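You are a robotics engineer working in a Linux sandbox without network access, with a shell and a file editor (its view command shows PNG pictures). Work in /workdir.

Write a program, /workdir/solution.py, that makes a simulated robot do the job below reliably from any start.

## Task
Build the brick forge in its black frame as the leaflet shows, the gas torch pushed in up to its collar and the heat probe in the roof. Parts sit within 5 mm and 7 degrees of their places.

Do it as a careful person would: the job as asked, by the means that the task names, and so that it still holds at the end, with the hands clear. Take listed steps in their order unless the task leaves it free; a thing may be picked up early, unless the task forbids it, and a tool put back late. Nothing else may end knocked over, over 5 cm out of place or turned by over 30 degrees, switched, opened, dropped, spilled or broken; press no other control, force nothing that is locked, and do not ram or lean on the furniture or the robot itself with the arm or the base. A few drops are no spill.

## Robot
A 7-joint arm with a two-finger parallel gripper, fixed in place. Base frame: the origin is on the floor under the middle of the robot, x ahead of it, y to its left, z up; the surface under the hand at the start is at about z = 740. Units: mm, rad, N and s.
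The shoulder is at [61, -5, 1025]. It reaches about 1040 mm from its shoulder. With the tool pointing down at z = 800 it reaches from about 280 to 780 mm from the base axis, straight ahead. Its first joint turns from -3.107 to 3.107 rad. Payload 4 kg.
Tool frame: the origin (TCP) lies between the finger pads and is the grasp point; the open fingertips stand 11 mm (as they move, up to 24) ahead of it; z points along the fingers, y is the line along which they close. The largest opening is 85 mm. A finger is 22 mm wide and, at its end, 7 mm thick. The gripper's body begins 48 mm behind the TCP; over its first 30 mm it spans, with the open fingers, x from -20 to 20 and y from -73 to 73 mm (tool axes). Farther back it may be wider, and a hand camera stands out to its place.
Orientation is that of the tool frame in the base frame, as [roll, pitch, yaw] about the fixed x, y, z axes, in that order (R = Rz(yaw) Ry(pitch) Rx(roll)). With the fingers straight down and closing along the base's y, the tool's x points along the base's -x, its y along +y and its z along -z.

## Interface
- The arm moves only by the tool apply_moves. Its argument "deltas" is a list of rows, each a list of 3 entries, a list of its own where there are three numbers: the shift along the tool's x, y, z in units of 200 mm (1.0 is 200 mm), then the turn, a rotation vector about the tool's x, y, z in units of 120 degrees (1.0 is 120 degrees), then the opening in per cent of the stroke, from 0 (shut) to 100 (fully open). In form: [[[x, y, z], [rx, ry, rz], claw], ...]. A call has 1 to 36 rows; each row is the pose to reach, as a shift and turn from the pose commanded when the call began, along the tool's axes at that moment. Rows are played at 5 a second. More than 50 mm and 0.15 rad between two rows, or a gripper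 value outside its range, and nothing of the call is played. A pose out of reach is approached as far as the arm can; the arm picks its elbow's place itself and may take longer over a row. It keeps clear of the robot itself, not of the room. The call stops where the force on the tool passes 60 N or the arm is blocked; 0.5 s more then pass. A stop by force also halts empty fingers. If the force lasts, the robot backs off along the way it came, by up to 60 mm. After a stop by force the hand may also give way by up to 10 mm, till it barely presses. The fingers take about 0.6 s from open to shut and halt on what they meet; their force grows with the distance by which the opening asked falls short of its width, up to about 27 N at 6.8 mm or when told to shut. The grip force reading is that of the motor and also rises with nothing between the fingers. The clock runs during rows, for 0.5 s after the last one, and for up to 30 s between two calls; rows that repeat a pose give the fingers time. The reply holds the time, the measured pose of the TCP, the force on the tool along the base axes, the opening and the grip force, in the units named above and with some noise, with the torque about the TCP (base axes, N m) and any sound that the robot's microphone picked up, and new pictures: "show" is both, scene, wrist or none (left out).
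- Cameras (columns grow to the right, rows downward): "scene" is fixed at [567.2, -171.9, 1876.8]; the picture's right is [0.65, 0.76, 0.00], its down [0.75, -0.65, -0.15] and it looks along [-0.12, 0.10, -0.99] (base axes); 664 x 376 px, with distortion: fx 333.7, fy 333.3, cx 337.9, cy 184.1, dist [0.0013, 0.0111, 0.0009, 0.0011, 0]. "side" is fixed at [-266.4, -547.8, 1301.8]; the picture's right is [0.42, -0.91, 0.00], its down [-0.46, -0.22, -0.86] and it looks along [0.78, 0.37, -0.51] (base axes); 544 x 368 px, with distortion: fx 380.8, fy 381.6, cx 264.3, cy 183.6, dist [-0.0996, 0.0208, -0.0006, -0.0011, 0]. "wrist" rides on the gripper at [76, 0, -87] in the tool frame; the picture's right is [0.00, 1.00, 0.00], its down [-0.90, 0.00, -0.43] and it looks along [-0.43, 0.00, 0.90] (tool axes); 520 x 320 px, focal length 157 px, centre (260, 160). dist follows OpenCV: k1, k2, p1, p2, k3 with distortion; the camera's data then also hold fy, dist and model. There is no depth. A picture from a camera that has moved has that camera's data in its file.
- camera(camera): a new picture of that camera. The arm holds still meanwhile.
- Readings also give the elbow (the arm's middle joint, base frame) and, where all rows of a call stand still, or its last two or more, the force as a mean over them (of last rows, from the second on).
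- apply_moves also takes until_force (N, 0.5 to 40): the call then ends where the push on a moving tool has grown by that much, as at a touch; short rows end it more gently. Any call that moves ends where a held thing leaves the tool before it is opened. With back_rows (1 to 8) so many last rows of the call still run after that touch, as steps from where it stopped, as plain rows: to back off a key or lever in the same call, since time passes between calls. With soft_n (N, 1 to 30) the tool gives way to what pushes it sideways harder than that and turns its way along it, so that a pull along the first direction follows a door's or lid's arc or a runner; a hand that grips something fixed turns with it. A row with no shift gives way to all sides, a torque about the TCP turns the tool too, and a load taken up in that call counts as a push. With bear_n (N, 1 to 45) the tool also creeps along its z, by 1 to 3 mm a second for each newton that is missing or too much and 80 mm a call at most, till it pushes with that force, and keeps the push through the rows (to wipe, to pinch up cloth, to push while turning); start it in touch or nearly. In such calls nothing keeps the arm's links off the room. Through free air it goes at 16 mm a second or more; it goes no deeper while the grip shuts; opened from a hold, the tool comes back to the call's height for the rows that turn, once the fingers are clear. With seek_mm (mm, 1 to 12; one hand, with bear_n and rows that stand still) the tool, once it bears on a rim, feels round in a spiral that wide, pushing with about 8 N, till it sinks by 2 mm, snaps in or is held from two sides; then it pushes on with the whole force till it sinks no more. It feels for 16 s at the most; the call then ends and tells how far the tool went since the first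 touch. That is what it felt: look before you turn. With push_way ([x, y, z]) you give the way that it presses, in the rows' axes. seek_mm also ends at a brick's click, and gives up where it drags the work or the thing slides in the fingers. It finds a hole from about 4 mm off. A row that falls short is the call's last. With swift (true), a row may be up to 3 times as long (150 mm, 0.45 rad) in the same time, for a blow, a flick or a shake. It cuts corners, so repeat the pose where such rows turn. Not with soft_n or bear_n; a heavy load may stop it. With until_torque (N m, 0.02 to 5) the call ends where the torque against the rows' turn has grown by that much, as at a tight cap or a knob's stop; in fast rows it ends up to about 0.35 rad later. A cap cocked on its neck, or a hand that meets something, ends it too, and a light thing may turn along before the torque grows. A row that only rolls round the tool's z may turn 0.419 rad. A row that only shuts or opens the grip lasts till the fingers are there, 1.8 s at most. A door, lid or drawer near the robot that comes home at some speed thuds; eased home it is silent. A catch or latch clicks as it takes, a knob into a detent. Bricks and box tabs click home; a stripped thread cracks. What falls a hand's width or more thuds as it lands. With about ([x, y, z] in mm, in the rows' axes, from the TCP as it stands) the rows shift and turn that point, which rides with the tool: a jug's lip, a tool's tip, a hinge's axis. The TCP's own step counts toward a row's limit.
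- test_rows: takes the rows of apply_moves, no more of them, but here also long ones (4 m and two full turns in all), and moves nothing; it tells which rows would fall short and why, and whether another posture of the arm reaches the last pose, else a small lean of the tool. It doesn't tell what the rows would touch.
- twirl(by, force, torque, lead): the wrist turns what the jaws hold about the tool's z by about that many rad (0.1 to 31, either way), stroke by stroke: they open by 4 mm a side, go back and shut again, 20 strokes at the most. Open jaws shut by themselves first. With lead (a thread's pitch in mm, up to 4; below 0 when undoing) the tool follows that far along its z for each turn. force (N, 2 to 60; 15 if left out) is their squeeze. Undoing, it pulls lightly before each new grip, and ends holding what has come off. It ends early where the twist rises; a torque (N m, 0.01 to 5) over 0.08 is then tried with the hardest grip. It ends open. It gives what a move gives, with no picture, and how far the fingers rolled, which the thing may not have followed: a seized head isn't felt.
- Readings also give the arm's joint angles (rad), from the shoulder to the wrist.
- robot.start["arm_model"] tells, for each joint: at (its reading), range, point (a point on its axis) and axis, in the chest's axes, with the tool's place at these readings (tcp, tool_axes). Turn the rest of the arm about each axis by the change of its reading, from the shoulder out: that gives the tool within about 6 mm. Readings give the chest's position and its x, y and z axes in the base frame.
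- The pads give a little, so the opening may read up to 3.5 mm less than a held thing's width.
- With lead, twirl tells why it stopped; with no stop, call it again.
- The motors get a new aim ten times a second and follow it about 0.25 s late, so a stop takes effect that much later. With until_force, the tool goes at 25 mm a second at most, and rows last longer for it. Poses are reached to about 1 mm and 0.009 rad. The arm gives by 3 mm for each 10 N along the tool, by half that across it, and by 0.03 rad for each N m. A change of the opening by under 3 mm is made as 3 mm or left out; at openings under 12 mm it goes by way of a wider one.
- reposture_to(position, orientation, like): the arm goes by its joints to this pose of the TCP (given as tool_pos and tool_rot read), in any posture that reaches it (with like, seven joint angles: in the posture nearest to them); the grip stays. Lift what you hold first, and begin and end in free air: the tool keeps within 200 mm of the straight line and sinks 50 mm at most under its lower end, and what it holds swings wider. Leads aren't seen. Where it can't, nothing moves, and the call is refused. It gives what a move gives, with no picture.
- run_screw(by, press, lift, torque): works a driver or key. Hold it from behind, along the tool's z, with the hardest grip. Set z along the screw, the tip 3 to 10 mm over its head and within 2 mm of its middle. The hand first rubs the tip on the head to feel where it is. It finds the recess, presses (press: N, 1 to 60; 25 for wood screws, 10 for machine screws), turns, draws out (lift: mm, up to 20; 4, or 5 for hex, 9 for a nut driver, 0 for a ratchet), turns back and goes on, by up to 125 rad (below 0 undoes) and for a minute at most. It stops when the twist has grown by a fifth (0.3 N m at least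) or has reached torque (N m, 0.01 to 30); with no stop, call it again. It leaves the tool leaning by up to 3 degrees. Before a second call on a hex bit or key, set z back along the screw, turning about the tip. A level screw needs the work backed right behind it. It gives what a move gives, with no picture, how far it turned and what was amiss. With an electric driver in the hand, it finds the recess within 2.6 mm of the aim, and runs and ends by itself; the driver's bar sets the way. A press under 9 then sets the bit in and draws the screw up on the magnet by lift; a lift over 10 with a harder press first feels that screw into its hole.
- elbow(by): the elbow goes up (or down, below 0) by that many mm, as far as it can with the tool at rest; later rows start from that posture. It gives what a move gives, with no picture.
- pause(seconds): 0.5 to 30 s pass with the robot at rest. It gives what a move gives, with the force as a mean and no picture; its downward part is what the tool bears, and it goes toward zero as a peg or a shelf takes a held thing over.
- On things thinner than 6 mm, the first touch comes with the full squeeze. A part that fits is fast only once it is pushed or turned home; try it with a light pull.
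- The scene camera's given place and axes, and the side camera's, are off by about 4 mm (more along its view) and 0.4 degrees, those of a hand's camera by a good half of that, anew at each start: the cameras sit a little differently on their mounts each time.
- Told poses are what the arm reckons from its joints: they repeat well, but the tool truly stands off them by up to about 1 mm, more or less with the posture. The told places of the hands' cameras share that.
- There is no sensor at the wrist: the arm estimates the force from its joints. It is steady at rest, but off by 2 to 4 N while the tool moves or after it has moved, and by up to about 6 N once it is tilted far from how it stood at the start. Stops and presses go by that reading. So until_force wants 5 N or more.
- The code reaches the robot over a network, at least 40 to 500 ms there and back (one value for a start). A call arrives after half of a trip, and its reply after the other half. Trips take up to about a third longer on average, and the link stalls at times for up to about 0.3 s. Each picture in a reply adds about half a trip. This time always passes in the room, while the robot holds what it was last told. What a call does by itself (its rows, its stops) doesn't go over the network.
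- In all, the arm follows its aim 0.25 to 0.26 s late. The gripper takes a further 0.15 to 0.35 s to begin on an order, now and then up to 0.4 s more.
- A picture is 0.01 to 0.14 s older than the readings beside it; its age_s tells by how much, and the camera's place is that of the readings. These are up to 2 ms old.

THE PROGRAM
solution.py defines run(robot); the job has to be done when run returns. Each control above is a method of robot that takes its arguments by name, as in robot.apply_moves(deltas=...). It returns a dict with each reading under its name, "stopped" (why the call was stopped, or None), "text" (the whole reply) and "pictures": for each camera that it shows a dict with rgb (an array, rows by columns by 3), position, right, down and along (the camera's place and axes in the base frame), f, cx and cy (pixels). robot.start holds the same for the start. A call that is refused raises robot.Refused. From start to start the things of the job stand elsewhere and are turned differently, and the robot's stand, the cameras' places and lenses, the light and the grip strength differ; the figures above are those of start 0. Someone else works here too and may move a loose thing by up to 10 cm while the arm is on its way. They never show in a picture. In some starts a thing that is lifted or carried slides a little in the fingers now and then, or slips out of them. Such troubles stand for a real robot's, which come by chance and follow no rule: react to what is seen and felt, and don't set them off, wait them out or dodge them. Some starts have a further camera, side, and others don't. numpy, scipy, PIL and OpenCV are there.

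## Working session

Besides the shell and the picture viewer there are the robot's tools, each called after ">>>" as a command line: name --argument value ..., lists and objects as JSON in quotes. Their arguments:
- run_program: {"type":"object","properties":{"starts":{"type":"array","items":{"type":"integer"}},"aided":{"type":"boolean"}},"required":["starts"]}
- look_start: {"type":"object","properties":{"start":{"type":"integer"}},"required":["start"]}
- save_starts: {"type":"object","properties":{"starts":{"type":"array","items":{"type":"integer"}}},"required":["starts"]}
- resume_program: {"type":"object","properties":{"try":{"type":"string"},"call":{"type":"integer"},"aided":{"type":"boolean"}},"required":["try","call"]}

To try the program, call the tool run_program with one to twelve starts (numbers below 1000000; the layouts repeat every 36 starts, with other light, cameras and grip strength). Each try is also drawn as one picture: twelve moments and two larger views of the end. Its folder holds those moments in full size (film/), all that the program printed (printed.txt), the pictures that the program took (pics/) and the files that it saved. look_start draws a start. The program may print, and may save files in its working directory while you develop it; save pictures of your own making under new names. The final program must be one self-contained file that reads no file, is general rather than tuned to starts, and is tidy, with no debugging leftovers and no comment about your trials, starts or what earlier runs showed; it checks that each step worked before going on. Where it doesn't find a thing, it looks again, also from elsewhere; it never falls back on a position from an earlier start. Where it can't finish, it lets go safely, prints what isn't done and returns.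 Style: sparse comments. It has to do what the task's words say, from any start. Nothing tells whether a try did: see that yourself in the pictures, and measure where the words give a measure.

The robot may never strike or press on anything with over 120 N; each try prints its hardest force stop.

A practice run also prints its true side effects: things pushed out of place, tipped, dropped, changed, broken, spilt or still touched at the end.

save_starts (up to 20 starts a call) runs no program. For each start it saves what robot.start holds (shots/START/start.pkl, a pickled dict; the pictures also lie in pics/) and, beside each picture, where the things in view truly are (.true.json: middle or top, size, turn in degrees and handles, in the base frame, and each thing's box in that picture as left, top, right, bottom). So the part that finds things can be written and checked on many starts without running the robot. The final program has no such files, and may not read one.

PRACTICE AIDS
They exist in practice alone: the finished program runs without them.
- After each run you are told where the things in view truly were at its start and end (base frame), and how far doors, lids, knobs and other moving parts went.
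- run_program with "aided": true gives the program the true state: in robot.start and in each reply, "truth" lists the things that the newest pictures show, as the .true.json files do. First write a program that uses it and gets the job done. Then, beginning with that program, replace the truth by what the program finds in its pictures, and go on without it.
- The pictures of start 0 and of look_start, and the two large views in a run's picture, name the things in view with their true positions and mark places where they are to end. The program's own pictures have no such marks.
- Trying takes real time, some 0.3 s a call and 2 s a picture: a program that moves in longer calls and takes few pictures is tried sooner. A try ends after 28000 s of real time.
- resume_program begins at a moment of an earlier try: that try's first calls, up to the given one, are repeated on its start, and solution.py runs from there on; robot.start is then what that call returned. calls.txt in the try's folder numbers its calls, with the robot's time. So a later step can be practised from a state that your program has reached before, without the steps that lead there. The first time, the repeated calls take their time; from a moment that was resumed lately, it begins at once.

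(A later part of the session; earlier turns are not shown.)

```bash
cd /workdir; cat src/h_job.py
```

```text
# ---------------------------------------------------------------- the job

# Camera places over the table: share of its span as seen from the shoulder, distance, and the tool's outward lean.
ROUND = ((0.15, 520, 0.42), (0.5, 520, 0.42), (0.85, 520, 0.42), (0.7, 460, 0.03), (0.3, 460, 0.03))
OTHER_ROUND = ((0.05, 450, 0.2), (0.3, 620, 0.35), (0.5, 400, 0.05), (0.7, 620, 0.35), (0.95, 450, 0.2))


class Job:
    def __init__(self, robot):
        self.arm = Arm(robot)
        self.kin = self.arm.kin
        self.world = self.span = self.home = self.held = self.grip = self.G = self.width = None
        self.stands, self.harmless, self.cleared = [], [], False

    # -------- looking

    def table_span(self):
        """The bearings from the shoulder between which the scene camera shows the table."""
        view = View(self.arm.robot.start["pictures"]["scene"], Camera())
        a, r = np.meshgrid(np.linspace(-1.9, 1.9, 190), np.linspace(450, 750, 30))
        P = np.dstack([r * np.cos(a), r * np.sin(a), 0 * r]) + [*self.kin.shoulder[:2], TABLE]
        view.camera.learn_table([view], P)
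        tone, ok = view.sample(view.tone, P)
        return np.percentile(a[ok & view.camera.is_table(tone)], [3, 97])

    def look_round(self, places):
        poses = []
        for share, far, lean in places:
            out = heading(np.interp(share, (0, 1), self.span))
            eye = far * out + [*self.kin.shoulder[:2], TABLE + 400]
            poses.append(self.arm.aimed(eye, np.tan(lean) * out - EZ, out))
        if self.home is None:
            self.home = poses[0]
            self.arm.reposture(self.home)
        views = []
        for T in poses if apart(self.arm.aim, poses[0])[0] < apart(self.arm.aim, poses[-1])[0] else poses[::-1]:
            if self.world is None:
                self.arm.play(self.kin.sweep(self.arm.aim, T), 85)
            else:
                self.travel(T, 85)
            views.append(self.arm.look())
        return views

    def first_survey(self):
        self.span = self.table_span()
        views = self.look_round(ROUND)
        self.arm.camera.learn_table(views, grid(flat(*heading(self.span.mean())[:2] * 550, 0), (300, 300))[::3, ::3])
        for again in (True, False):
            table, half = find_table(views)
            finder = Finder(views, table, half, [])
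            leaflet = finder.fixture(LEAFLET, Boxes([7, 0, 0], [7, 210, 5]), 3, turns=(-0.5, 0.5), colour="steel")
            frame = finder.fixture(FRAME, FRAME.boxes, 8, turns=(0, 2 * np.pi))
            if frame or not again:
                break
            views += self.look_round(OTHER_ROUND)
        if not frame:
            raise Trouble("the frame is not in sight")
        large = [frame] + [t for shape in (WALL, CROWN, ROOF, HEARTH) for t in finder.bricks(shape, 1, 0.5)]
        fit(large, [STANDING] * len(large), views, finder.known, (3, 2, 2, 1.5), spread(0.45, 0.0009))
        self.world = World(self.kin, table, half)
        self.world.frame, self.world.loose = frame, large[1:]
        self.world.fixed = self.stands = [leaflet] if leaflet else []
        self.take_stock(views)
        views += self.measure_frame(views)
        if not self.take_stock(views):
            self.take_stock(views + self.look_round(OTHER_ROUND))

    def measure_frame(self, views):
        """Close views with the hand turned three ways tell the frame's place and the camera's own."""
        world, close = self.world, []
        middle = apply(world.frame.T, (-20, -30, 0))
        for turn in (-1.8, 0, 1.8):
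            x = heading(azimuth(middle - self.kin.shoulder) + turn)
            T = self.arm.aimed(middle + 45 * x + 255 * EZ, -EZ, x)
            if world.reachable([T]):
                self.travel(T)
                close.append(self.arm.look())
        still = [t for t in world.loose if not t.shape.is_round]
        fit([world.frame] + still, [STANDING] * (1 + len(still)), views + close, world.things,
            (10, 8, 6, 5, 4, 3, 3, 2, 2, 1.5, 1.5, 1.2), spread(2.5, 0.005))
        return close

    def take_stock(self, views):
        """Keeps the loose parts that the views show where they were and seeks the rest; tells whether all are found."""
        world = self.world
        kept = [t for t in world.loose if stays(t, views, world.things)]
        finder = Finder(views, world.table, world.half, world.forge + self.stands + kept)
        for step in world.undone[:1]:
            if step.shape.is_round and finder.missing(step.shape):
                way = step.way(world, step.goals(world)[0])
                finder.best_of([Thing(step.shape, T) for T in through(way[1], way[2:], 9)])
        for shape in PARTS:
            if not shape.is_round:
                finder.bricks(shape, sure=0.7)
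        if not any(t.shape is HOLDER for t in self.stands):
            self.stands += filter(None, [finder.fixture(HOLDER, HOLDER.boxes.pick([0]), 69, (10, 35))])
        for shape in sorted(PARTS, key=lambda s: not s.is_round):
            while finder.missing(shape) and finder.anywhere(shape):
                pass
        world.loose = [t for t in finder.known if t.shape in PARTS and t not in world.forge]
        if not any(t.shape is CRADLE for t in self.stands):
            self.stands += filter(None, [finder.cradle(next((t for t in world.loose if t.shape is TORCH), None))])
        world.fixed, self.cleared = self.stands + finder.leftovers(), False
        for thing in world.loose:
            slide(thing, views, world.things)
            note_holes(thing, views, world.things)
        return not any(finder.missing(shape) for shape in PARTS)

    def check_placed(self, views):
        """Counts those placed parts as loose again that the views show out of their places.

        What is built in below the eaves is held by the frame, and too little of it shows to judge by."""
        world = self.world
        for step, covered in reversed([(step, world.covering(step)) for step in world.placed]):
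            thing = world.placed[step]
            good, total = edge_count(thing, views, world.things)
            if total < (200 if covered else 60) or covered and step.T[2, 3] < EAVES:
                continue
            others, best = [t for t in world.things if t is not thing], thing
            for tie in (spread((6, 6, 0.3), (0.003, 0.003, 0.06)), FREE):
                twin = Thing(step.shape, best.T)
                fit([twin], [tie], views, others, (4, 3, 2, 1.5, 1.5))
                better = edge_count(twin, views, others)[0]
                if better > good + 0.15 * total + 20:
                    best, good = twin, better
            moved = best is not thing and not step.seated(world, best, 1.0)
            faint = not covered and (good / total < 0.3 or good / total + agreement(best, views, others) < 0.95)
            if moved or not covered:
                thing.T = best.T
            if moved or faint or shows_through(thing, views, others):
                print(f"the {step.name} is out of its place")
                world.unplace(step)

    def survey(self, spot):
        views = self.look_about(spot) + self.look_round(ROUND)
        if np.linalg.norm((spot - self.world.frame.at)[:2]) < 250:
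            self.check_placed(views)
        if not self.take_stock(views):
            self.take_stock(views + self.look_round(OTHER_ROUND))

    def look_from(self, eye, target):
        """A view of the target from about the eye's place, if the arm can get there."""
        out, solid = heading(azimuth(eye - self.kin.shoulder)), self.world.solid()
        for lean, turn in itertools.product((0, 0.3, 0.55), (0, 0.8, -0.8, 1.6, -1.6, 2.4, -2.4)):
            T = self.arm.aimed(eye, np.tan(lean) * out - EZ, rot(EZ * turn) @ out)
            x, y, z = apply(inv(T @ self.arm.lens), target)
            if abs(x) < 1.1 * z and -0.65 * z < y < 0 and self.world.reachable([T]):
                if hand(85).at(T).gap(solid) > 15 and self.world.route(self.arm.aim, T, hand(85), solid):
                    self.travel(T, 85)
                    return [self.arm.look()]
        return []

    def look_about(self, point):
        """Close views of the point from three sides."""
        views = []
        for turn in (-2.0, 0, 2.0):
            x = heading(azimuth(point - self.kin.shoulder) + turn)
            for lean in (0, 0.25, 0.5):
                z = np.tan(lean) * heading(azimuth(point - self.kin.shoulder)) - EZ
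                T = self.arm.aimed([*(point + 95 * x)[:2], TABLE + 300], z, x)
                if self.world.reachable([T]) and self.world.route(self.arm.aim, T, hand(85), self.world.solid()):
                    self.travel(T, 85)
                    views.append(self.arm.look())
                    break
        return views

    def wall_for(self, step, walls):
        """Tells the two walls apart by the hole, looking at their sides till it has been seen."""
        for wall, side in itertools.product(sorted(walls, key=lambda t: t.hole[1]), (1, -1)):
            if max(t.hole @ (1, -0.25) for t in walls) < 0.1:
                views = self.look_from(wall.at + 150 * side * wall.T[:3, 1] + 190 * EZ, wall.at)
                slide(wall, views, self.world.things)
                note_holes(wall, views, self.world.things)
        if max(t.hole[1] for t in walls) < 0.25:
            raise Trouble("the walls cannot be told apart")
        plain, drilled = sorted(walls, key=lambda t: (t.hole[0] + 0.03) / (t.hole[1] + 0.2))
        return drilled if step is DRILLED else plain

    def part_for(self, step):
        world = self.world
        parts = [t for t in world.loose if t.shape is step.shape]
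        if len(parts) < (sum(s.shape is WALL for s in world.undone) if step.shape is WALL else 1):
            raise Trouble(f"the {step.name} is not in sight")
        if step.shape is WALL and len(parts) == 2:
            return self.wall_for(step, parts)
        return min(parts, key=lambda t: np.linalg.norm(t.at - step.goals(world)[0][:3, 3]))

    def confirm(self, thing, view):
        """Refines a loose thing's place from a close view, and checks that nothing about it has been moved."""
        world, before = self.world, thing.T
        tie = STANDING if world.bed(thing) else spread((6, 6, 0.7), (0.02, 0.02, 0.1))
        fit([thing], [tie], [view], world.things, (8, 5, 3, 2, 1.5))
        slide(thing, [view], world.things)
        if apart(before, thing.T)[0] > 15 or support(thing, [view], world.things) < 0.55 \
                or agreement(thing, [view], world.things) < 0.48:
            thing.T = before
            raise Trouble(f"the {thing.name} is not where it was")
        note_holes(thing, [view], world.things)
        spots = [p for p in strange_spots(view, thing.at, world)
                 if all(np.linalg.norm(p - q) > 30 for q in self.harmless)]
        self.harmless += spots
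        if spots:
            raise Trouble(f"something new lies near the {thing.name}")

    def see_held(self, view):
        """Finds how the held thing has slid or swivelled between the fingers; tells whether it could be made out."""
        pad = apply(view.tool, EZ * (fingertip(self.width) - 10))
        self.held.T = view.tool @ inv(self.G)
        seen = track_held(self.held, facing(pad, view.tool[:3, 1], -EZ), view, self.world.things)
        self.G = inv(self.held.T) @ view.tool
        return seen

    def see_forge(self, view):
        """The arm's own errors change with its posture, so the forge is placed anew in the present view."""
        tie = spread((0.25, 0.25, 0.1), (1e-4, 1e-4, 0.002))
        fit([self.world.forge], [tie], [view], self.world.things, (2.5, 1.5, 1.2))

    # -------- moving

    def body(self, jaws=0):
        """The hand and what it holds, in the tool frame."""
        if self.held:
            return Boxes.join([hand(round(self.width)), self.held.shape.boxes.at(inv(self.G))])
        return hand(round(max(self.arm.opening, jaws)))

    def travel(self, T, jaws=None):
        rows = self.world.route(self.arm.aim, T, self.body(jaws or 0), self.world.solid(self.held))
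        if rows is None:
            raise Trouble("no free way for the arm")
        arrived = self.arm.cruise(rows, jaws)
        self.check_hold()
        if not arrived:
            raise Trouble("the arm was stopped on its way")

    def check_hold(self):
        if self.held and self.arm.opening < self.width - 6:
            thing, self.held = self.held, None
            self.world.loose.remove(thing)
            self.arm.grip(self.width)
            raise Trouble(f"the {thing.name} has slipped out of the fingers")

    def take(self, thing, grip, step):
        """Picks the thing up; tells whether the grip still served once the thing had been seen from close by."""
        arm = self.arm
        for _ in range(3):
            self.travel(grip.approach[-1], 85)
            self.confirm(thing, arm.look())
            grip = self.world.grip_for(thing, step, near=grip.T) or self.world.grip_for(thing, step, TIGHT, near=grip.T)
            if grip is None:
                return False
            far, angle = apart(arm.aim, grip.approach[-1])
            if far < 30 and angle < 0.15:
                break
        self.travel(grip.approach[-1], grip.opening)
        self.world.failed.append(grip.T)
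        arm.follow(grip.approach[-2::-1] + [grip.T], until_force=8)
        if apart(arm.T, grip.T)[0] > 3.2:
            arm.follow([grip.approach[-1]])
            raise Trouble(f"the fingers met something on their way to the {thing.name}")
        arm.grip(0)
        if not -4.5 < arm.opening - grip.width < 3 + 60 * grip.lean:
            arm.grip(grip.opening)
            arm.follow(grip.approach)
            raise Trouble(f"the fingers did not close on the {thing.name}")
        self.held, self.grip, self.width = thing, grip, grip.width
        self.G = grip.G @ pose(apply(inv(grip.T), arm.T[:3, 3]) * [1, 0, 1])
        first_try = all(apart(T, grip.T)[0] > 40 for T in self.world.failed[:-1])
        if first_try and not grip.lean and not (self.see_held(arm.look()) and apart(self.G, grip.G)[0] < 12):
            self.let_go(grip.approach, grip.opening)
            raise Trouble(f"the {thing.name} is not between the fingers as it should be")
        self.world.failed.pop()
        arm.follow(grip.lift)
        self.check_hold()
        self.see_held(arm.look())
        return True

    def let_go(self, out, opening=None):
        self.held = None
        self.arm.grip(opening or self.width + RELEASE)
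        self.arm.follow(out)

    def set_aside(self, away=NOTHING):
        """Sets the held thing on the table. One that has swivelled too far is swivelled back by its touch."""
        thing, arm, world = self.held, self.arm, self.world
        for G, avoid in itertools.product((self.G, self.grip.G), (away, NOTHING)):
            place = world.parking(thing, G, self.width, avoid)
            if place:
                break
        else:
            raise Trouble(f"no room to set the {thing.name} down")
        goal, out = place
        upright = G is self.G
        self.travel(world.raised(goal @ G, self.body(), OVERHEAD + 4))
        seen = self.see_held(arm.look())
        T = goal @ (self.G if upright else G)
        if seen and upright:
            arm.follow([shifted(T, 30 * EZ)])
        arm.follow([shifted(T, -(1.5 if seen else 10) * EZ)], until_force=6)
        self.check_hold()
        thing.T = goal
        self.let_go([shifted(P, arm.aim[:3, 3] - out[0][:3, 3]) for P in out[1:]])

    def seat(self, step):
        """Brings the held part to its place and lets go; tells whether the way it is held allowed that."""
        world, arm, thing = self.world, self.arm, self.held
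        plan = world.seating(step, self.G, self.width, world.solid(thing), -1.0)
        if plan is None:
            return False
        goal, axes = plan[1], world.frame.T[:3, :3]
        way = step.way(world, goal @ self.G)
        self.travel(way[0])
        for nudge in step.nudges:
            if arm.follow(way[1:2], until_force=9):
                arm.reckon()
            self.check_hold()
            view = arm.look()
            seen = self.see_held(view)
            self.see_forge(view)
            goal = step.nearest(world, goal)
            T = shifted(goal @ self.G, axes @ nudge)
            plan = seen and world.put(step.way(world, T), self.width, world.solid(thing), -1.0)
            if not plan:
                break
            way = step.way(world, T)
            arm.follow(way[1:] + [shifted(way[-1], 1.2 * axes @ step.inward)], until_force=9)
            self.check_hold()
            self.see_held(arm.look())
            if step.seated(world, thing):
                thing.T = goal
                self.let_go(plan[1])
                return True
            detours = [apart(a, arm.T)[0] + apart(b, arm.T)[0] - apart(a, b)[0] for a, b in zip(way, way[1:])]
            if arm.follow(way[max(np.argmin(detours), 1):0:-1], until_force=15):
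                arm.reckon()
        arm.follow(way[:1])
        if plan:
            raise Trouble(f"the {step.name} does not go into its place")
        return False

    def see_placed(self, step, thing):
        world, view = self.world, self.arm.look()
        fit([thing], [spread((2, 2, 0.5), (0.01, 0.01, 0.03))], [view], world.things, (4, 3, 2, 1.5))
        if support(thing, [view], world.things) < 0.45 or shows_through(thing, [view], world.things):
            raise Trouble(f"the {step.name} is not seen in its place")

    def shove(self, push):
        arm = self.arm
        self.travel(push.down[0], 85)
        self.confirm(push.thing, arm.look())
        arm.grip(0)
        if arm.follow(push.down[1:], until_force=8):
            arm.follow([push.end], until_force=12)
        arm.follow([shifted(T, arm.aim[:3, 3] - push.end[:3, 3]) for T in push.up])
        self.survey(arm.aim[:3, 3])

    def carry_out(self, move):
        if isinstance(move, Push):
            self.shove(move)
        elif self.take(move.thing, move.grip, move.step):
            if move.step and self.seat(move.step):
                self.see_placed(move.step, move.thing)
            else:
                self.set_aside(move.away)

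    def clear_hand(self):
        """Lifts the hand, brings the arm back into its usual posture and sets down what is held."""
        arm = self.arm
        arm.follow(self.world.rise(arm.aim, EZ, self.body()), until_force=15)
        if not arm.in_posture:
            arm.follow([self.world.raised(arm.aim, self.body(), 270)])
            arm.reposture(self.home)
        self.check_hold()
        if self.held:
            self.set_aside()

    def advance(self, step):
        """Makes one move toward the step's end, or counts it as done if its part is in place."""
        world, part, move = self.world, self.part_for(step), None
        if not step.seated(world, part, 0.5):
            moves = () if self.cleared else (world.aside(t, NOTHING) for t in world.walled_in(part))
            move = next(filter(None, moves), None)
            self.cleared = move is None
            move = move or world.next_move(step, part)
        if move:
            self.carry_out(move)
        elif step.seated(world, part, 2.5):
            world.loose.remove(part)
            world.placed[step] = part
        else:
            raise Trouble(f"the {step.name} cannot be reached")

    def build(self):
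        self.first_survey()
        world, troubled = self.world, False
        moves, troubles = collections.Counter(), collections.Counter()
        while world.undone:
            step = world.undone[0]
            moves[step] += 1
            if moves[step] > 30 or max(troubles.values(), default=0) > 6:
                raise Trouble(f"the {step.name} could not be placed")
            try:
                if troubled:
                    spot = self.arm.aim[:3, 3]
                    self.clear_hand()
                    self.survey(spot)
                    troubled = False
                self.advance(world.undone[0])
                if not world.undone:
                    self.check_placed(self.look_about(world.frame.at))
            except (Trouble, self.arm.robot.Refused) as trouble:
                print(f"{step.name}: {trouble}")
                troubles[step, str(trouble)] += 1
                troubled = True

    def withdraw(self):
        """Leaves the hand empty and clear of everything."""
        if self.held:
            try:
                self.clear_hand()
            except Trouble:
                if self.held:
                    self.arm.follow([shifted(self.arm.aim, (TABLE - self.arm.aim[2, 3]) * EZ)], until_force=6)
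                    self.let_go([shifted(self.arm.aim, 100 * EZ)])
        if self.world:
            self.travel(self.world.raised(self.arm.aim, self.body(), 280, 480))


def run(robot):
    job = Job(robot)
    for part in (job.build, job.withdraw):
        try:
            part()
        except Exception as trouble:  # whatever it is, the hand must still let go and withdraw
            print(f"stopped: {trouble}")
    undone = [step.name for step in (job.world.undone if job.world else STEPS)]
    print("not done: " + ", ".join(undone) if undone else "the forge is built")
```

```bash
cd /workdir; cat src/g_plan.py
```

```text
# ---------------------------------------------------------------- planning

class Step:
    """A part's place in the frame's axes, and the offsets by which it gets there.

    The first offset is above all else, the second is the last one in free air. A part that goes into the part of
    another step, its base, follows that one's shift."""

    def __init__(self, name, shape, place, entry, R=None, base=None):
        self.name, self.shape, self.T, self.base = name, shape, pose(place, R), base
        self.entry = np.array(entry, float)
        self.inward = EY if shape is TORCH else -EZ
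        across, size = EZ if shape is TORCH else EY, 3.0 if shape is PROBE else 1.4
        self.nudges = [size * (a * EX + b * across) for a, b in NUDGES]
        # A part in a hole is guided by it, and the probe adds its own play to that of its brick.
        self.play = SEATED + 6 * shape.is_round * (1 - np.abs(self.inward)) - 0.9 * (shape is CROWN) * EY

    def goals(self, world):
        if self.shape is PROBE:
            turns = [EX * a for a in np.arange(16) * np.pi / 8]
        else:
            turns = [0 * EX] + ([] if self.shape is TORCH else list(np.pi * np.eye(3)))
        T = world.frame.T @ self.T
        if self.base in world.placed:
            T = shifted(T, (world.placed[self.base].at - apply(world.frame.T, self.base.T[:3, 3])) * [1, 1, 0])
        return [T @ pose(R=rot(w)) for w in turns]

    def nearest(self, world, T):
        return min(self.goals(world), key=lambda goal: apart(goal, T)[1])

    def way(self, world, T):
        return [shifted(T, world.frame.T[:3, :3] @ d) for d in self.entry]

    def error(self, world, thing):
        """How far the thing's corners, or the ends of its axis, lie from their places, in the frame's axes."""
        P = np.outer(self.shape.profile[[0, -1], 0], EX) if self.shape.is_round else self.shape.boxes.corners()[0]
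        return (apply(thing.T, P) - apply(self.nearest(world, thing.T), P)) @ world.frame.T[:3, :3]

    def seated(self, world, thing, slack=0.0):
        return (np.abs(self.error(world, thing)) < self.play + slack).all()


def wall_step(name, side):
    """In beside the posts' flanges, back to the plate, out to the posts, down."""
    entry = [(-4, -16, 104), (-4, -16, 36), (-3, -15, 23), (0.8, -15, 23), (0.8, 1.2, 23), (0.5, 1, 0)]
    return Step(name, WALL, (0, 44.5 * side, LEDGE + 38), np.multiply(entry, (1, side, 1)))


def roof_step(name, end):
    entry = [(-4, 0, 50), (-4, 0, 26), (-4, 0, 6), (1, 0, 5), (1, 0, 0)]
    return Step(name, ROOF, (52 * end, 0, EAVES + 16), np.multiply(entry, (end, 1, 1)))


def door_step(name, side):
    entry = [(-12, 0, 110), (-7, 0, 30), (0.3, 0, 20), (0.3, 0, 0)]
    return Step(name, DOOR, (-97, 40.5 * side, FLOOR + 41), entry)


SEATED = np.array([3.5, 3.5, 2.4])
NUDGES = ((0, 0), (0, -1), (0, 1), (-1, 0), (1, 0), (0, -2), (0, 2))
EAVES = LEDGE + 76
PLAIN, DRILLED = wall_step("plain wall", 1), wall_step("drilled wall", -1)
MIDDLE = Step("drilled roof brick", CROWN, (0, 0, EAVES + 26), [(0, 0, 64), (0, 0, 42), (0, 0, 0)])
STEPS = [
    Step("hearth slab", HEARTH, (0, 0, FLOOR + 11),
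         [(-4, 0, 110), (-4, 0, 48), (-4, 0, 22), (0.6, 0, 17), (0.6, 0, 0)]),
    PLAIN, DRILLED,
    Step("back brick", BACK, (60, 0, FLOOR + 51.75), [(-6, 0, 92), (-6, 0, 68), (-5, 0, 6), (0.5, 0, 5), (0.5, 0, 0)]),
    roof_step("back roof brick", 1), roof_step("front roof brick", -1), MIDDLE,
    Step("gas torch", TORCH, (0, -120.5, 58), [(0, -42, 65), (0, -38, 24), (0, -35, 0.5), (0, 0, 0.5)],
         rot(EZ * np.pi / 2), DRILLED),
    Step("heat probe", PROBE, (0, 0, EAVES + 32.5), [(0, 0, 96), (0, 0, 76), (0, 0, 0)], rot(EY * np.pi / 2), MIDDLE),
    door_step("left door", 1), door_step("right door", -1)]
TILTS = [s * t for t in (0, 0.12, 0.24, 0.37, 0.5, 0.65, 0.8, 0.92) for s in {1, -1 if t else 1}]
OVERHEAD = 96.0
WIDEST, RELEASE = 78.0, 10.0
ROOMY, TIGHT = 2.5, 0.5
NOTHING = Boxes([], [])
# Ways across the table: how high the load goes, and how near the shoulder it is drawn.
DETOURS = ((0, np.inf), (135, np.inf), (180, np.inf), (135, 600), (200, np.inf), (200, 560), (240, 520), (300, 480))


def last_step(shape):
    return max(k for k, step in enumerate(STEPS) if step.shape is shape)


def levelled(T):
    """The same pose of a turned shape, rolled so that its y axis lies level."""
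    y = np.cross(EZ, T[:3, 0]) if abs(T[2, 0]) < 0.98 else T[:3, 1]
    return facing(T[:3, 3], np.cross(T[:3, 0], y), T[:3, 0])


def holds(thing):
    """Where the pads may take the thing: point, closing axis, top, how far the tips pass the point, width, cost."""
    if thing.shape is TORCH:
        spots = [(x, 21, abs(x - 26) / 40) for x in (30, 36, 23, 10, -8, -28)] + [(76, 25, 2.5)]
        return [(EX * x, EY, EZ, d, w, c + (13 - d) / 16) for x, w, c in spots for d in (13, 9, 5)]
    if thing.shape is PROBE:
        spots = ((-35.5, 28, 0), (-4, 10, 2.5), (10, 10, 3), (24, 10, 4))
        return [(EX * x, EY, EZ, d, w, c + (9 - d) / 8) for x, w, c in spots for d in (9, 6, 4)]
    h, axes, found = thing.shape.boxes.h[0], np.eye(3), []
    k = np.abs(thing.T[2, :3]).argmax()
    top = axes[k] * np.sign(thing.T[2, k])
    for j in (j for j in range(3) if j != k and h[j] < WIDEST / 2):
        i = 3 - j - k
        for shift, depth in itertools.product((0, -5, 5, -14, 14, -26, 26, -42, 42), (28, 20, 14, 10)):
            if abs(shift) < max(h[i] - 10, 6) and depth < 2 * h[k]:
                cost = abs(shift) / 18 + (shift / 30) ** 2 + 12 / depth + (depth < 12) + (h[j] > h[i]) * 0.1
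                found.append((axes[i] * shift + top * (h[k] - depth / 2), axes[j], top, depth / 2, 2 * h[j], cost))
    return found


def turns_needed(shape, T):
    """How many quarter turns in the hand, each about the line along which the fingers close, set a brick upright."""
    k = np.abs(T[2, :3]).argmax()
    return 0 if shape.is_round or k == 2 else 1 if shape.boxes.h[0][1 - k] < WIDEST / 2 else 2


class Grip:
    """G is the tool in the thing's axes, T the tool at the pick. A leaning pick tips the thing into line with it."""

    def __init__(self, G, T, width, cost, lean):
        self.G, self.T, self.width, self.cost, self.lean = G, T, width, cost, lean
        self.opening = self.approach = self.lift = None


# A move with no step sets the thing aside, away from some boxes.
Move = collections.namedtuple("Move", "thing grip step away")
Push = collections.namedtuple("Push", "thing down end up")


class World:
    def __init__(self, kin, table, half):
        self.kin, self.table, self.half = kin, table, half
        self.frame, self.fixed, self.loose, self.placed, self.failed = None, [], [], {}, []
        x, y = half + 20
        self.top = Boxes.spans([(-x, x, -y, y, -50, 0)]).at(table)
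        self.overhead = Boxes.spans([(-x, x, -y, y, 0, OVERHEAD - 12)]).at(table)
        self.room = Boxes.join([
            Boxes.spans(mirrored([(-x, x, y, y + 50, 0, 900)]) + [(x, x + 50, -y, y, 0, 900)]).at(table),
            Boxes.spans([(-65, 65, -65, 65, 0, 360)]).at(flat(*kin.shoulder[:2], 0))])

    @property
    def forge(self):
        return [self.frame, *self.placed.values()]

    @property
    def things(self):
        return self.forge + self.fixed + self.loose

    @property
    def undone(self):
        return [step for step in STEPS if step not in self.placed]

    def solid(self, *without):
        return Boxes.join([self.room] + [t.boxes for t in self.things if t not in without])

    def covering(self, step):
        """The later steps whose parts stand in the way of this one's."""
        way = self.placed[step].shape.boxes.along(step.way(self, step.nearest(self, self.placed[step].T)))
        return [s for s in STEPS[STEPS.index(step) + 1:] if s in self.placed and way.gap(self.placed[s].boxes) < -0.8]

    def unplace(self, step):
        for later in self.covering(step):
            if later in self.placed:
                self.unplace(later)
        self.loose.append(self.placed.pop(step))

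    def bed(self, thing):
        """Sets a thing that lies nearly at rest exactly on the table or in its stand; tells whether it does."""
        T = levelled(thing.T) if thing.shape.is_round else thing.T
        stands = [t for t in self.fixed if t.shape is CRADLE and np.hypot(*(t.at - thing.at)[:2]) < 15]
        play = 3.5 if thing.boxes.gap(self.solid(thing, *stands)) > 1 else 0.5
        for rest in [pose(CRADLED * EZ)] if stands else thing.shape.rests:
            up = T[:3, :3] @ rest[2, :3]
            if np.linalg.norm(up - EZ) < 0.025 * play and abs(T[2, 3] - TABLE - rest[2, 3]) < play:
                thing.T = shifted(turned(T, np.cross(up, EZ)), (TABLE + rest[2, 3] - T[2, 3]) * EZ)
                return True
        return False

    def reachable(self, poses):
        return all(self.kin.ease(T) > 0 for T in poses)

    def route(self, A, B, body, solid):
        """Rows from A to B that keep the body clear of everything; None where there are none."""
        need, wide = min(12, body.along([A, B]).gap(solid) - 1.5), Boxes.join([solid, self.overhead])
        for level, far in DETOURS:
            up, down = (self.climb(T, body, level, far) for T in (A, B))
            rows = through(A, up) + self.kin.sweep(up[-1], down[-1]) + through(down[-1], down[::-1] + [B])
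            poses = through(A, rows, 20)
            midway = [T for T in poses if all(np.hypot(*(T - E)[:2, 3]) > 30 or apart(T, E)[1] > 0.35 for E in (A, B))]
            if all(self.kin.ease(T) > -0.06 for T in (up[-1], down[-1])) and body.along(midway).gap(wide) > 12 \
                    and body.along(poses).gap(solid) > need:
                return rows
        return None

    def climb(self, T, body, level, far):
        """Poses that lift the body to that level, as straight as the arm can, and then draw it in."""
        levels = np.arange(body.at(T).corners()[..., 2].min() - TABLE + 33, level + 32, 33).clip(max=level)
        return [self.raised(T, body, h) for h in levels] + [self.raised(T, body, level, far)]

    def raised(self, T, body, level, far=np.inf):
        """The pose with the body lifted to that level; where the wrist cannot follow, the whole arm swings up."""
        out = (T[:3, 3] - self.kin.shoulder) * [1, 1, 0]
        up = max(0, TABLE + level - body.at(T).corners()[..., 2].min())
        lifted = self.kin.within(shifted(T, up * EZ - unit(out) * max(0, np.linalg.norm(out) - far)))
        if self.kin.ease(lifted) > -0.06:
            return lifted
        return turned(T, np.cross(out, EZ) * up / (out @ out), self.kin.shoulder)

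    def grips(self, thing):
        """All ways to take the thing from above, the most promising first."""
        is_round = thing.shape.is_round
        if is_round:
            thing.T = levelled(thing.T)
        leans = (0, 0.2, -0.2, 0.4, -0.4, 0.6, -0.6) if is_round else (0, 0.08, 0.15, 0.22, 0.3, 0.38, 0.46, -0.2, -0.4)
        if is_round and abs(thing.T[2, 0]) > 0.7:
            leans = np.arange(-5, 7) * np.pi / 6
        outward, options = heading(azimuth(thing.at - self.kin.shoulder)), []
        for p, axis, top, beyond, width, cost in holds(thing):
            along, about = np.cross(axis, top), apply(thing.T, p)
            hinge = thing.T[:3, :3] @ along
            hinge = hinge * (1 if is_round or np.cross(hinge, -EZ) @ outward > 0 else -1)
            turns = [turned(np.eye(4), hinge * lean, about) @ thing.T for lean in leans]
            for tilt in TILTS:
                z = along * np.sin(tilt) - top * np.cos(tilt)
                G = facing(p + z * (beyond - fingertip(width)), z, np.cross(axis, z))
                for G in (G, G * [-1, -1, 1, 1]):
                    base = cost + 2.5 * thing.shape.end_on(apply(G, EYE))
                    for lean, turn in zip(leans, turns):
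                        T, lean = turn @ G, 0 if is_round else abs(lean)
                        if T[2, 2] < -0.55:
                            options.append(Grip(G, T, width, base + 8 * lean + (lean > 0) + 3 * (1 + T[2, 2]), lean))
        return sorted(options, key=lambda g: g.cost)

    def rise(self, T, way, body):
        """Poses that lead from T along the way till the body is above all loose things."""
        far = max(45, (TABLE + OVERHEAD + 4 - body.at(T).corners()[..., 2].min()) / way[2])
        return [self.kin.within(shifted(T, way * s)) for s in np.linspace(0, far, int(far / 14) + 2)[1:]]

    def pick(self, thing, grip, solid, margin):
        """Finds the grip its opening and its ways in and out. Gives the cost of their tightness, or None."""
        shut = hand(round(grip.width))
        own = thing.shape.boxes.at(inv(grip.G))
        if shut.at(grip.T).gap(self.top) < 1.5 or shut.grown(-0.6).gap(own) < -0.5 * thing.shape.is_round:
            return None
        if shut.at(grip.T).gap(solid) < margin + 0.5:
            return None
        options = []
        for spare in (26, 18, 12, 8):
            opening = min(85, round(grip.width + spare))
            body = hand(opening)
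            if body.at(grip.T).gap(self.top) < 1.5:
                continue
            for way in (-grip.T[:3, 2], EZ):
                path = self.rise(grip.T, way, body)
                swept = Boxes.join([body.along([grip.T, *path]), shut.at(grip.T)])
                gap = min(swept.gap(solid), 1.5 * body.along([grip.T, *path]).gap(thing.boxes))
                if gap > margin and self.reachable(path[-1:]):
                    options.append((5 / (gap + 0.7) - 0.001 * spare, opening, path))
                if gap > 8 or grip.T[2, 2] < -0.999:
                    break
            if options and options[-1][0] < 0.4:
                break
        if not options:
            return None
        cost, grip.opening, grip.approach = min(options, key=lambda o: o[0])
        walls = Boxes.join(t.boxes for t in self.things if t.shape is WALL)
        stuck = thing.shape is TORCH and walls.distance(apply(thing.T, 88 * EX))[0] < 3
        drawn = [shifted(grip.T, -40 * stuck * thing.T[:3, 0])]
        for way in (EZ, -grip.T[:3, 2]):
            path = self.rise(drawn[0], way, Boxes.join([shut, own]))
            grip.lift = drawn * int(stuck) + path
            if self.reachable(path[-1:]) and shut.along(grip.lift).gap(solid) > margin - 0.5 \
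                    and own.along(path).gap(solid) > min(0.5, thing.boxes.gap(solid) - 1):
                return cost
        return None

    def put(self, way, width, solid, margin=1.5):
        """The cost of the hand's taking this way in and its way out again, or None."""
        end = way[-1]
        if end[2, 2] > -0.55 or not self.reachable([end, way[0]]):
            return None
        body = hand(min(85, round(width + RELEASE)))
        swept = Boxes.join([hand(round(width)).along(through(way[0], way, 15)), body.at(end)])
        gap = min(swept.gap(solid), swept.gap(self.top))
        if gap < margin:
            return None
        for out in (-end[:3, 2], EZ):
            path = self.rise(end, out, body)
            if body.along(path).gap(solid) > margin and self.reachable(path[-1:]):
                return 3 / max(gap, 0.5) + 3 * (1 + end[2, 2]) + 2 * max(0, 0.3 - self.kin.ease(end)), path
        return None

    def seating(self, step, G, width, solid, margin):
        """The best of the step's goals for a thing held by G, as (cost, goal, way out), or None."""
        options = []
        for goal in step.goals(self):
            result = self.put(step.way(self, goal @ G), width, solid, margin)
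            if result:
                options.append((result[0], goal, result[1]))
        return min(options, key=lambda o: o[0], default=None)

    def grip_for(self, thing, step, margin=ROOMY, solid=None, near=None):
        """The best grip for the step, or with no step for setting the thing aside; None where there is none."""
        solid = solid or self.solid(thing)
        if step and turns_needed(thing.shape, thing.T):
            return None
        best, least, sequels, stop = None, np.inf, {}, np.inf
        for grip in self.grips(thing):
            if grip.cost > min(least - 0.6, stop):
                break
            ease, key = self.kin.ease(grip.T), id(grip.G)
            if not step and key not in sequels:
                sequels[key] = self.resting(thing, grip.G, grip.width)
            if step and step.shape.is_round and step.shape.end_on(apply(grip.G, EYE)):
                continue
            if ease <= 0 or not sequels.get(key, True) or grip.cost + sequels.get(key, [0])[0] > least:
                continue
            tightness = self.pick(thing, grip, solid, margin)
            if tightness is None:
                continue
            if key not in sequels:
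                sequels[key] = self.seating(step, grip.G, grip.width, solid, 0.6 * margin)
            if sequels[key]:
                failures = sum(np.less(apart(T, grip.T), (12, 0.2)).all() for T in self.failed)
                cost = grip.cost + tightness + 2 * max(0, 0.3 - ease) + sequels[key][0] + 2 * failures
                if near is not None:
                    cost += 0.4 * min(1.0, apart(near, grip.T)[1] * 5)
                if cost < least:
                    best, least = grip, cost
                    stop = min(stop, grip.cost + 1.2 + tightness) if step and not failures else stop
        return best

    def resting(self, thing, G, width):
        """How a thing held by G is best set on the table, as (cost, pose): upright, else turned a step that way."""
        options, aim = [], max(turns_needed(thing.shape, thing.T) - 1, 0)
        for T in thing.shape.rests:
            tool = T @ G
            if tool[2, 2] < -0.55 and hand(round(width)).at(tool).corners()[..., 2].min() > 1.5:
                options.append((3 * (1 + tool[2, 2]) + 10 * (turns_needed(thing.shape, T) - aim), T))
        return min(options, key=lambda o: o[0], default=None)

    def parking(self, thing, G, width, away):
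        """A free place for the held thing, away from those boxes and easy to take from, as (goal, way out)."""
        rest, solid = self.resting(thing, G, width), self.solid(thing)
        if rest is None:
            return None
        P = grid(self.table, self.half)[::3, ::3]
        site = Boxes.spans([(-190, 120, -110, 110, 0, 50), (-60, 60, -270, 0, 0, 50)]).at(self.frame.T)
        crowd = Boxes.join([solid, site, away])
        room = np.array([crowd.distance(row + 15 * EZ) for row in P])
        room = np.minimum(room, (self.half - np.abs(apply(inv(self.table), P)[..., :2])).min(2))
        far = np.linalg.norm((P - self.kin.shoulder)[..., :2], axis=2)
        outline = thing.shape.boxes.at(rest[1]).corners().reshape(-1, 3)
        outline = np.concatenate([outline * f for f in (1, 0.5, 0)])
        options = []
        for i, j in zip(*np.nonzero((room > 45) & (far > 300) & (far < 660))):
            for yaw in np.arange(8) * np.pi / 4 if i % 2 == j % 2 == 0 else ():
                T = flat(*P[i, j, :2], azimuth(P[i, j] - self.kin.shoulder) + yaw)
                u, v = np.round(apply(inv(self.table) @ T, outline)[:, :2] / (3 * CELL) + np.divide(room.shape, 2)).T
                gap = room[np.int32(u.clip(0, len(room) - 1)), np.int32(v.clip(0, room.shape[1] - 1))].min()
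                cost = 60 / max(gap, 1) + abs(far[i, j] - 480) / 150 + np.linalg.norm(P[i, j] - thing.at) / 600
                if gap > 22:
                    options.append((cost, T @ rest[1]))
        turns = turns_needed(thing.shape, rest[1])
        step = next((s for s in self.undone if s.shape is thing.shape and not turns), None)
        found = []
        for _, goal in sorted(options, key=lambda o: o[0])[:200]:
            result = self.put([shifted(goal @ G, EZ * (OVERHEAD + 4)), goal @ G], width, solid)
            if result and result[0] < 2.5 + 3 * (1 + (rest[1] @ G)[2, 2]):
                found.append((goal, result[1]))
                twin = Thing(thing.shape, goal)
                grip = self.grip_for(twin, step, solid=solid)
                if grip and (step or self.resting(twin, grip.G, grip.width)[0] < 5):
                    return found[-1]
                if len(found) > 5:
                    break
        return found[0] if found else None

    def hinders(self, step, thing):
        """The loose things that keep the thing from being brought to the step's place."""
        goal = Thing(step.shape, step.goals(self)[0])
        path = step.shape.boxes.along(through(goal.T, step.way(self, goal.T)[::-1], 15))
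        near = sorted((t for t in self.loose if t is not thing and t.boxes.distance(goal.at)[0] < 220),
                      key=lambda t: t.boxes.distance(goal.at)[0])
        chamber = Boxes.spans([(-114, 77, -61, 61, 0, 150)]).at(self.frame.T)
        inside = [t for t in near if t.boxes.gap(path) < 4 or t.boxes.gap(chamber) < -1]
        if inside:
            return sorted(inside, key=lambda t: -last_step(t.shape))
        tools = {id(g.G): g for g in self.grips(goal)[:600]}.values()
        for count in range(len(near) + 1):
            solid = self.solid(thing, *near[:count])
            if any(self.seating(step, g.G, g.width, solid, 0.6 * ROOMY) for g in tools):
                return near[count - 1:count] if count else []
        return []

    def walled_in(self, part):
        """The loose things, but for that part, that the growing forge would put out of the hand's reach."""
        found = []
        for thing in self.loose:
            last = last_step(thing.shape)
            if thing is not part and thing.boxes.distance(self.frame.at)[0] < 200 and last:
                built = [s.shape.boxes.at(self.frame.T @ s.T) for s in STEPS[:last]]
                solid = Boxes.join([self.solid(*self.loose)] + built)
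                if not self.grip_for(thing, None, solid=solid):
                    found.append(thing)
        return found

    def next_move(self, step, thing):
        """What to carry next for the step's sake; None where nothing helps."""
        place = step.shape.boxes.at(step.goals(self)[0]).grown(70)
        for other in self.hinders(step, thing):
            move = self.aside(other, place)
            if move:
                return move
        grip = self.grip_for(thing, step)
        return Move(thing, grip, step, NOTHING) if grip else self.aside(thing, NOTHING)

    def aside(self, thing, away, waiting=()):
        """The move that sets the thing aside, or first a neighbour that is in the hand's way, or else a push."""
        grip = self.grip_for(thing, None)
        if grip is None and len(waiting) < 2:
            bare = self.solid(*self.loose)
            grip = self.grip_for(thing, None, solid=bare) or self.grip_for(thing, None, TIGHT, bare)
            if grip:
                swept = hand(grip.opening).along([grip.T, *grip.approach, *grip.lift])
                swept = Boxes.join([swept, thing.shape.boxes.at(inv(grip.G)).along(grip.lift)])
                for other in sorted(self.loose, key=lambda t: t.boxes.gap(swept)):
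                    if other is not thing and other not in waiting and other.boxes.gap(swept) < ROOMY + 1:
                        move = self.aside(other, Boxes.join([away, thing.boxes.grown(60)]), (*waiting, thing))
                        if move:
                            return move
                grip = self.grip_for(thing, None, TIGHT)
        return Move(thing, grip, None, away) if grip else self.push(thing)

    def push(self, thing):
        """A push with shut fingers that slides the thing to where it can be taken, or a far one nearer; else None."""
        solid, size = self.solid(thing), np.ptp(thing.shape.boxes.corners(), axis=(0, 1))
        length = max((thing.T[:3, :3] * size).T, key=lambda v: np.hypot(*v[:2]))
        ways = [heading(azimuth(length) + turn * np.pi / 4) for turn in (0, 4, 2, 6, 1, 3, 5, 7)]
        out = (thing.at - self.kin.shoulder) * [1, 1, 0]
        inward = [way for way in ways if np.linalg.norm(out) > 760 and way @ unit(out) < -0.6]
        for freeing, options, lengths in ((True, ways, (45, 80, 120)), (False, inward, (120, 80, 45))):
            for way, far in itertools.product(options, lengths):
                twin = Thing(thing.shape, shifted(thing.T, far * way))
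                swept = thing.shape.boxes.along(between(thing.T, twin.T, 8))
                if swept.gap(solid) > min(1, thing.boxes.gap(solid) - 1) \
                        and (np.abs(apply(inv(self.table), twin.at)[:2]) < self.half - 50).all() \
                        and (not freeing or self.grip_for(twin, None, 2 * ROOMY, solid)):
                    push = self.stroke(thing, way, far, Boxes.join([solid, self.top]))
                    if push:
                        return push
        return None

    def stroke(self, thing, way, far, solid):
        """The fingers' way down behind the thing, on with it so far, and up again.

        Fingers that slant far over the thing hook its top edge, and straighten as they draw it along."""
        body, side, corners = hand(0), np.cross(EZ, way), thing.boxes.corners()
        rear = np.r_[thing.at[:2], max(corners[..., 2].min(), TABLE)] + way * ((corners - thing.at) @ way).min()
        slants = itertools.product((0, -0.3, 0.3, 0.7, -0.7, -1, -1.2, -1.45, -1.75),
                                   (0, 0.15, -0.15, 0.35, -0.35, 0.6, -0.6), (0, 0.2, -0.2, 0.5, -0.5, 0.8, -0.8))
        for (ahead, across, off), x in itertools.product(sorted(slants, key=np.linalg.norm), (side, -side, way, -way)):
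            z, hook = unit(ahead * way + across * side - EZ), ahead < -0.5
            tip = rear + 45 * off * side + (np.clip(np.ptp(corners[..., 2]) - 2, 14, 31) if hook else 9) * EZ
            poses = (facing(tip - back * way - fingertip(0) * z, z, x) for back in range(12, 90, 3))
            T = next((T for T in itertools.takewhile(lambda T: self.reachable([T]), poses)
                      if body.at(T).gap(thing.boxes) > 4), None)
            if T is None or body.at(T).gap(solid) < 2 or body.at(shifted(T, 40 * way)).gap(thing.boxes) > -3:
                continue
            end = shifted(turned(T, hook * far / 300 * np.cross(way, EZ), apply(T, fingertip(0) * EZ)), (far + 6) * way)
            back = shifted(end, -6 * way)
            down, up = self.rise(T, EZ, hand(85))[::-1] + [T], [back] + self.rise(back, EZ, body)
            if self.reachable([down[0], end, up[-1]]) and body.along(down).gap(thing.boxes) > 3 \
                    and body.along(down + between(T, end, 10) + up).gap(solid) > 2:
                return Push(thing, down, end, up)
        return None
```

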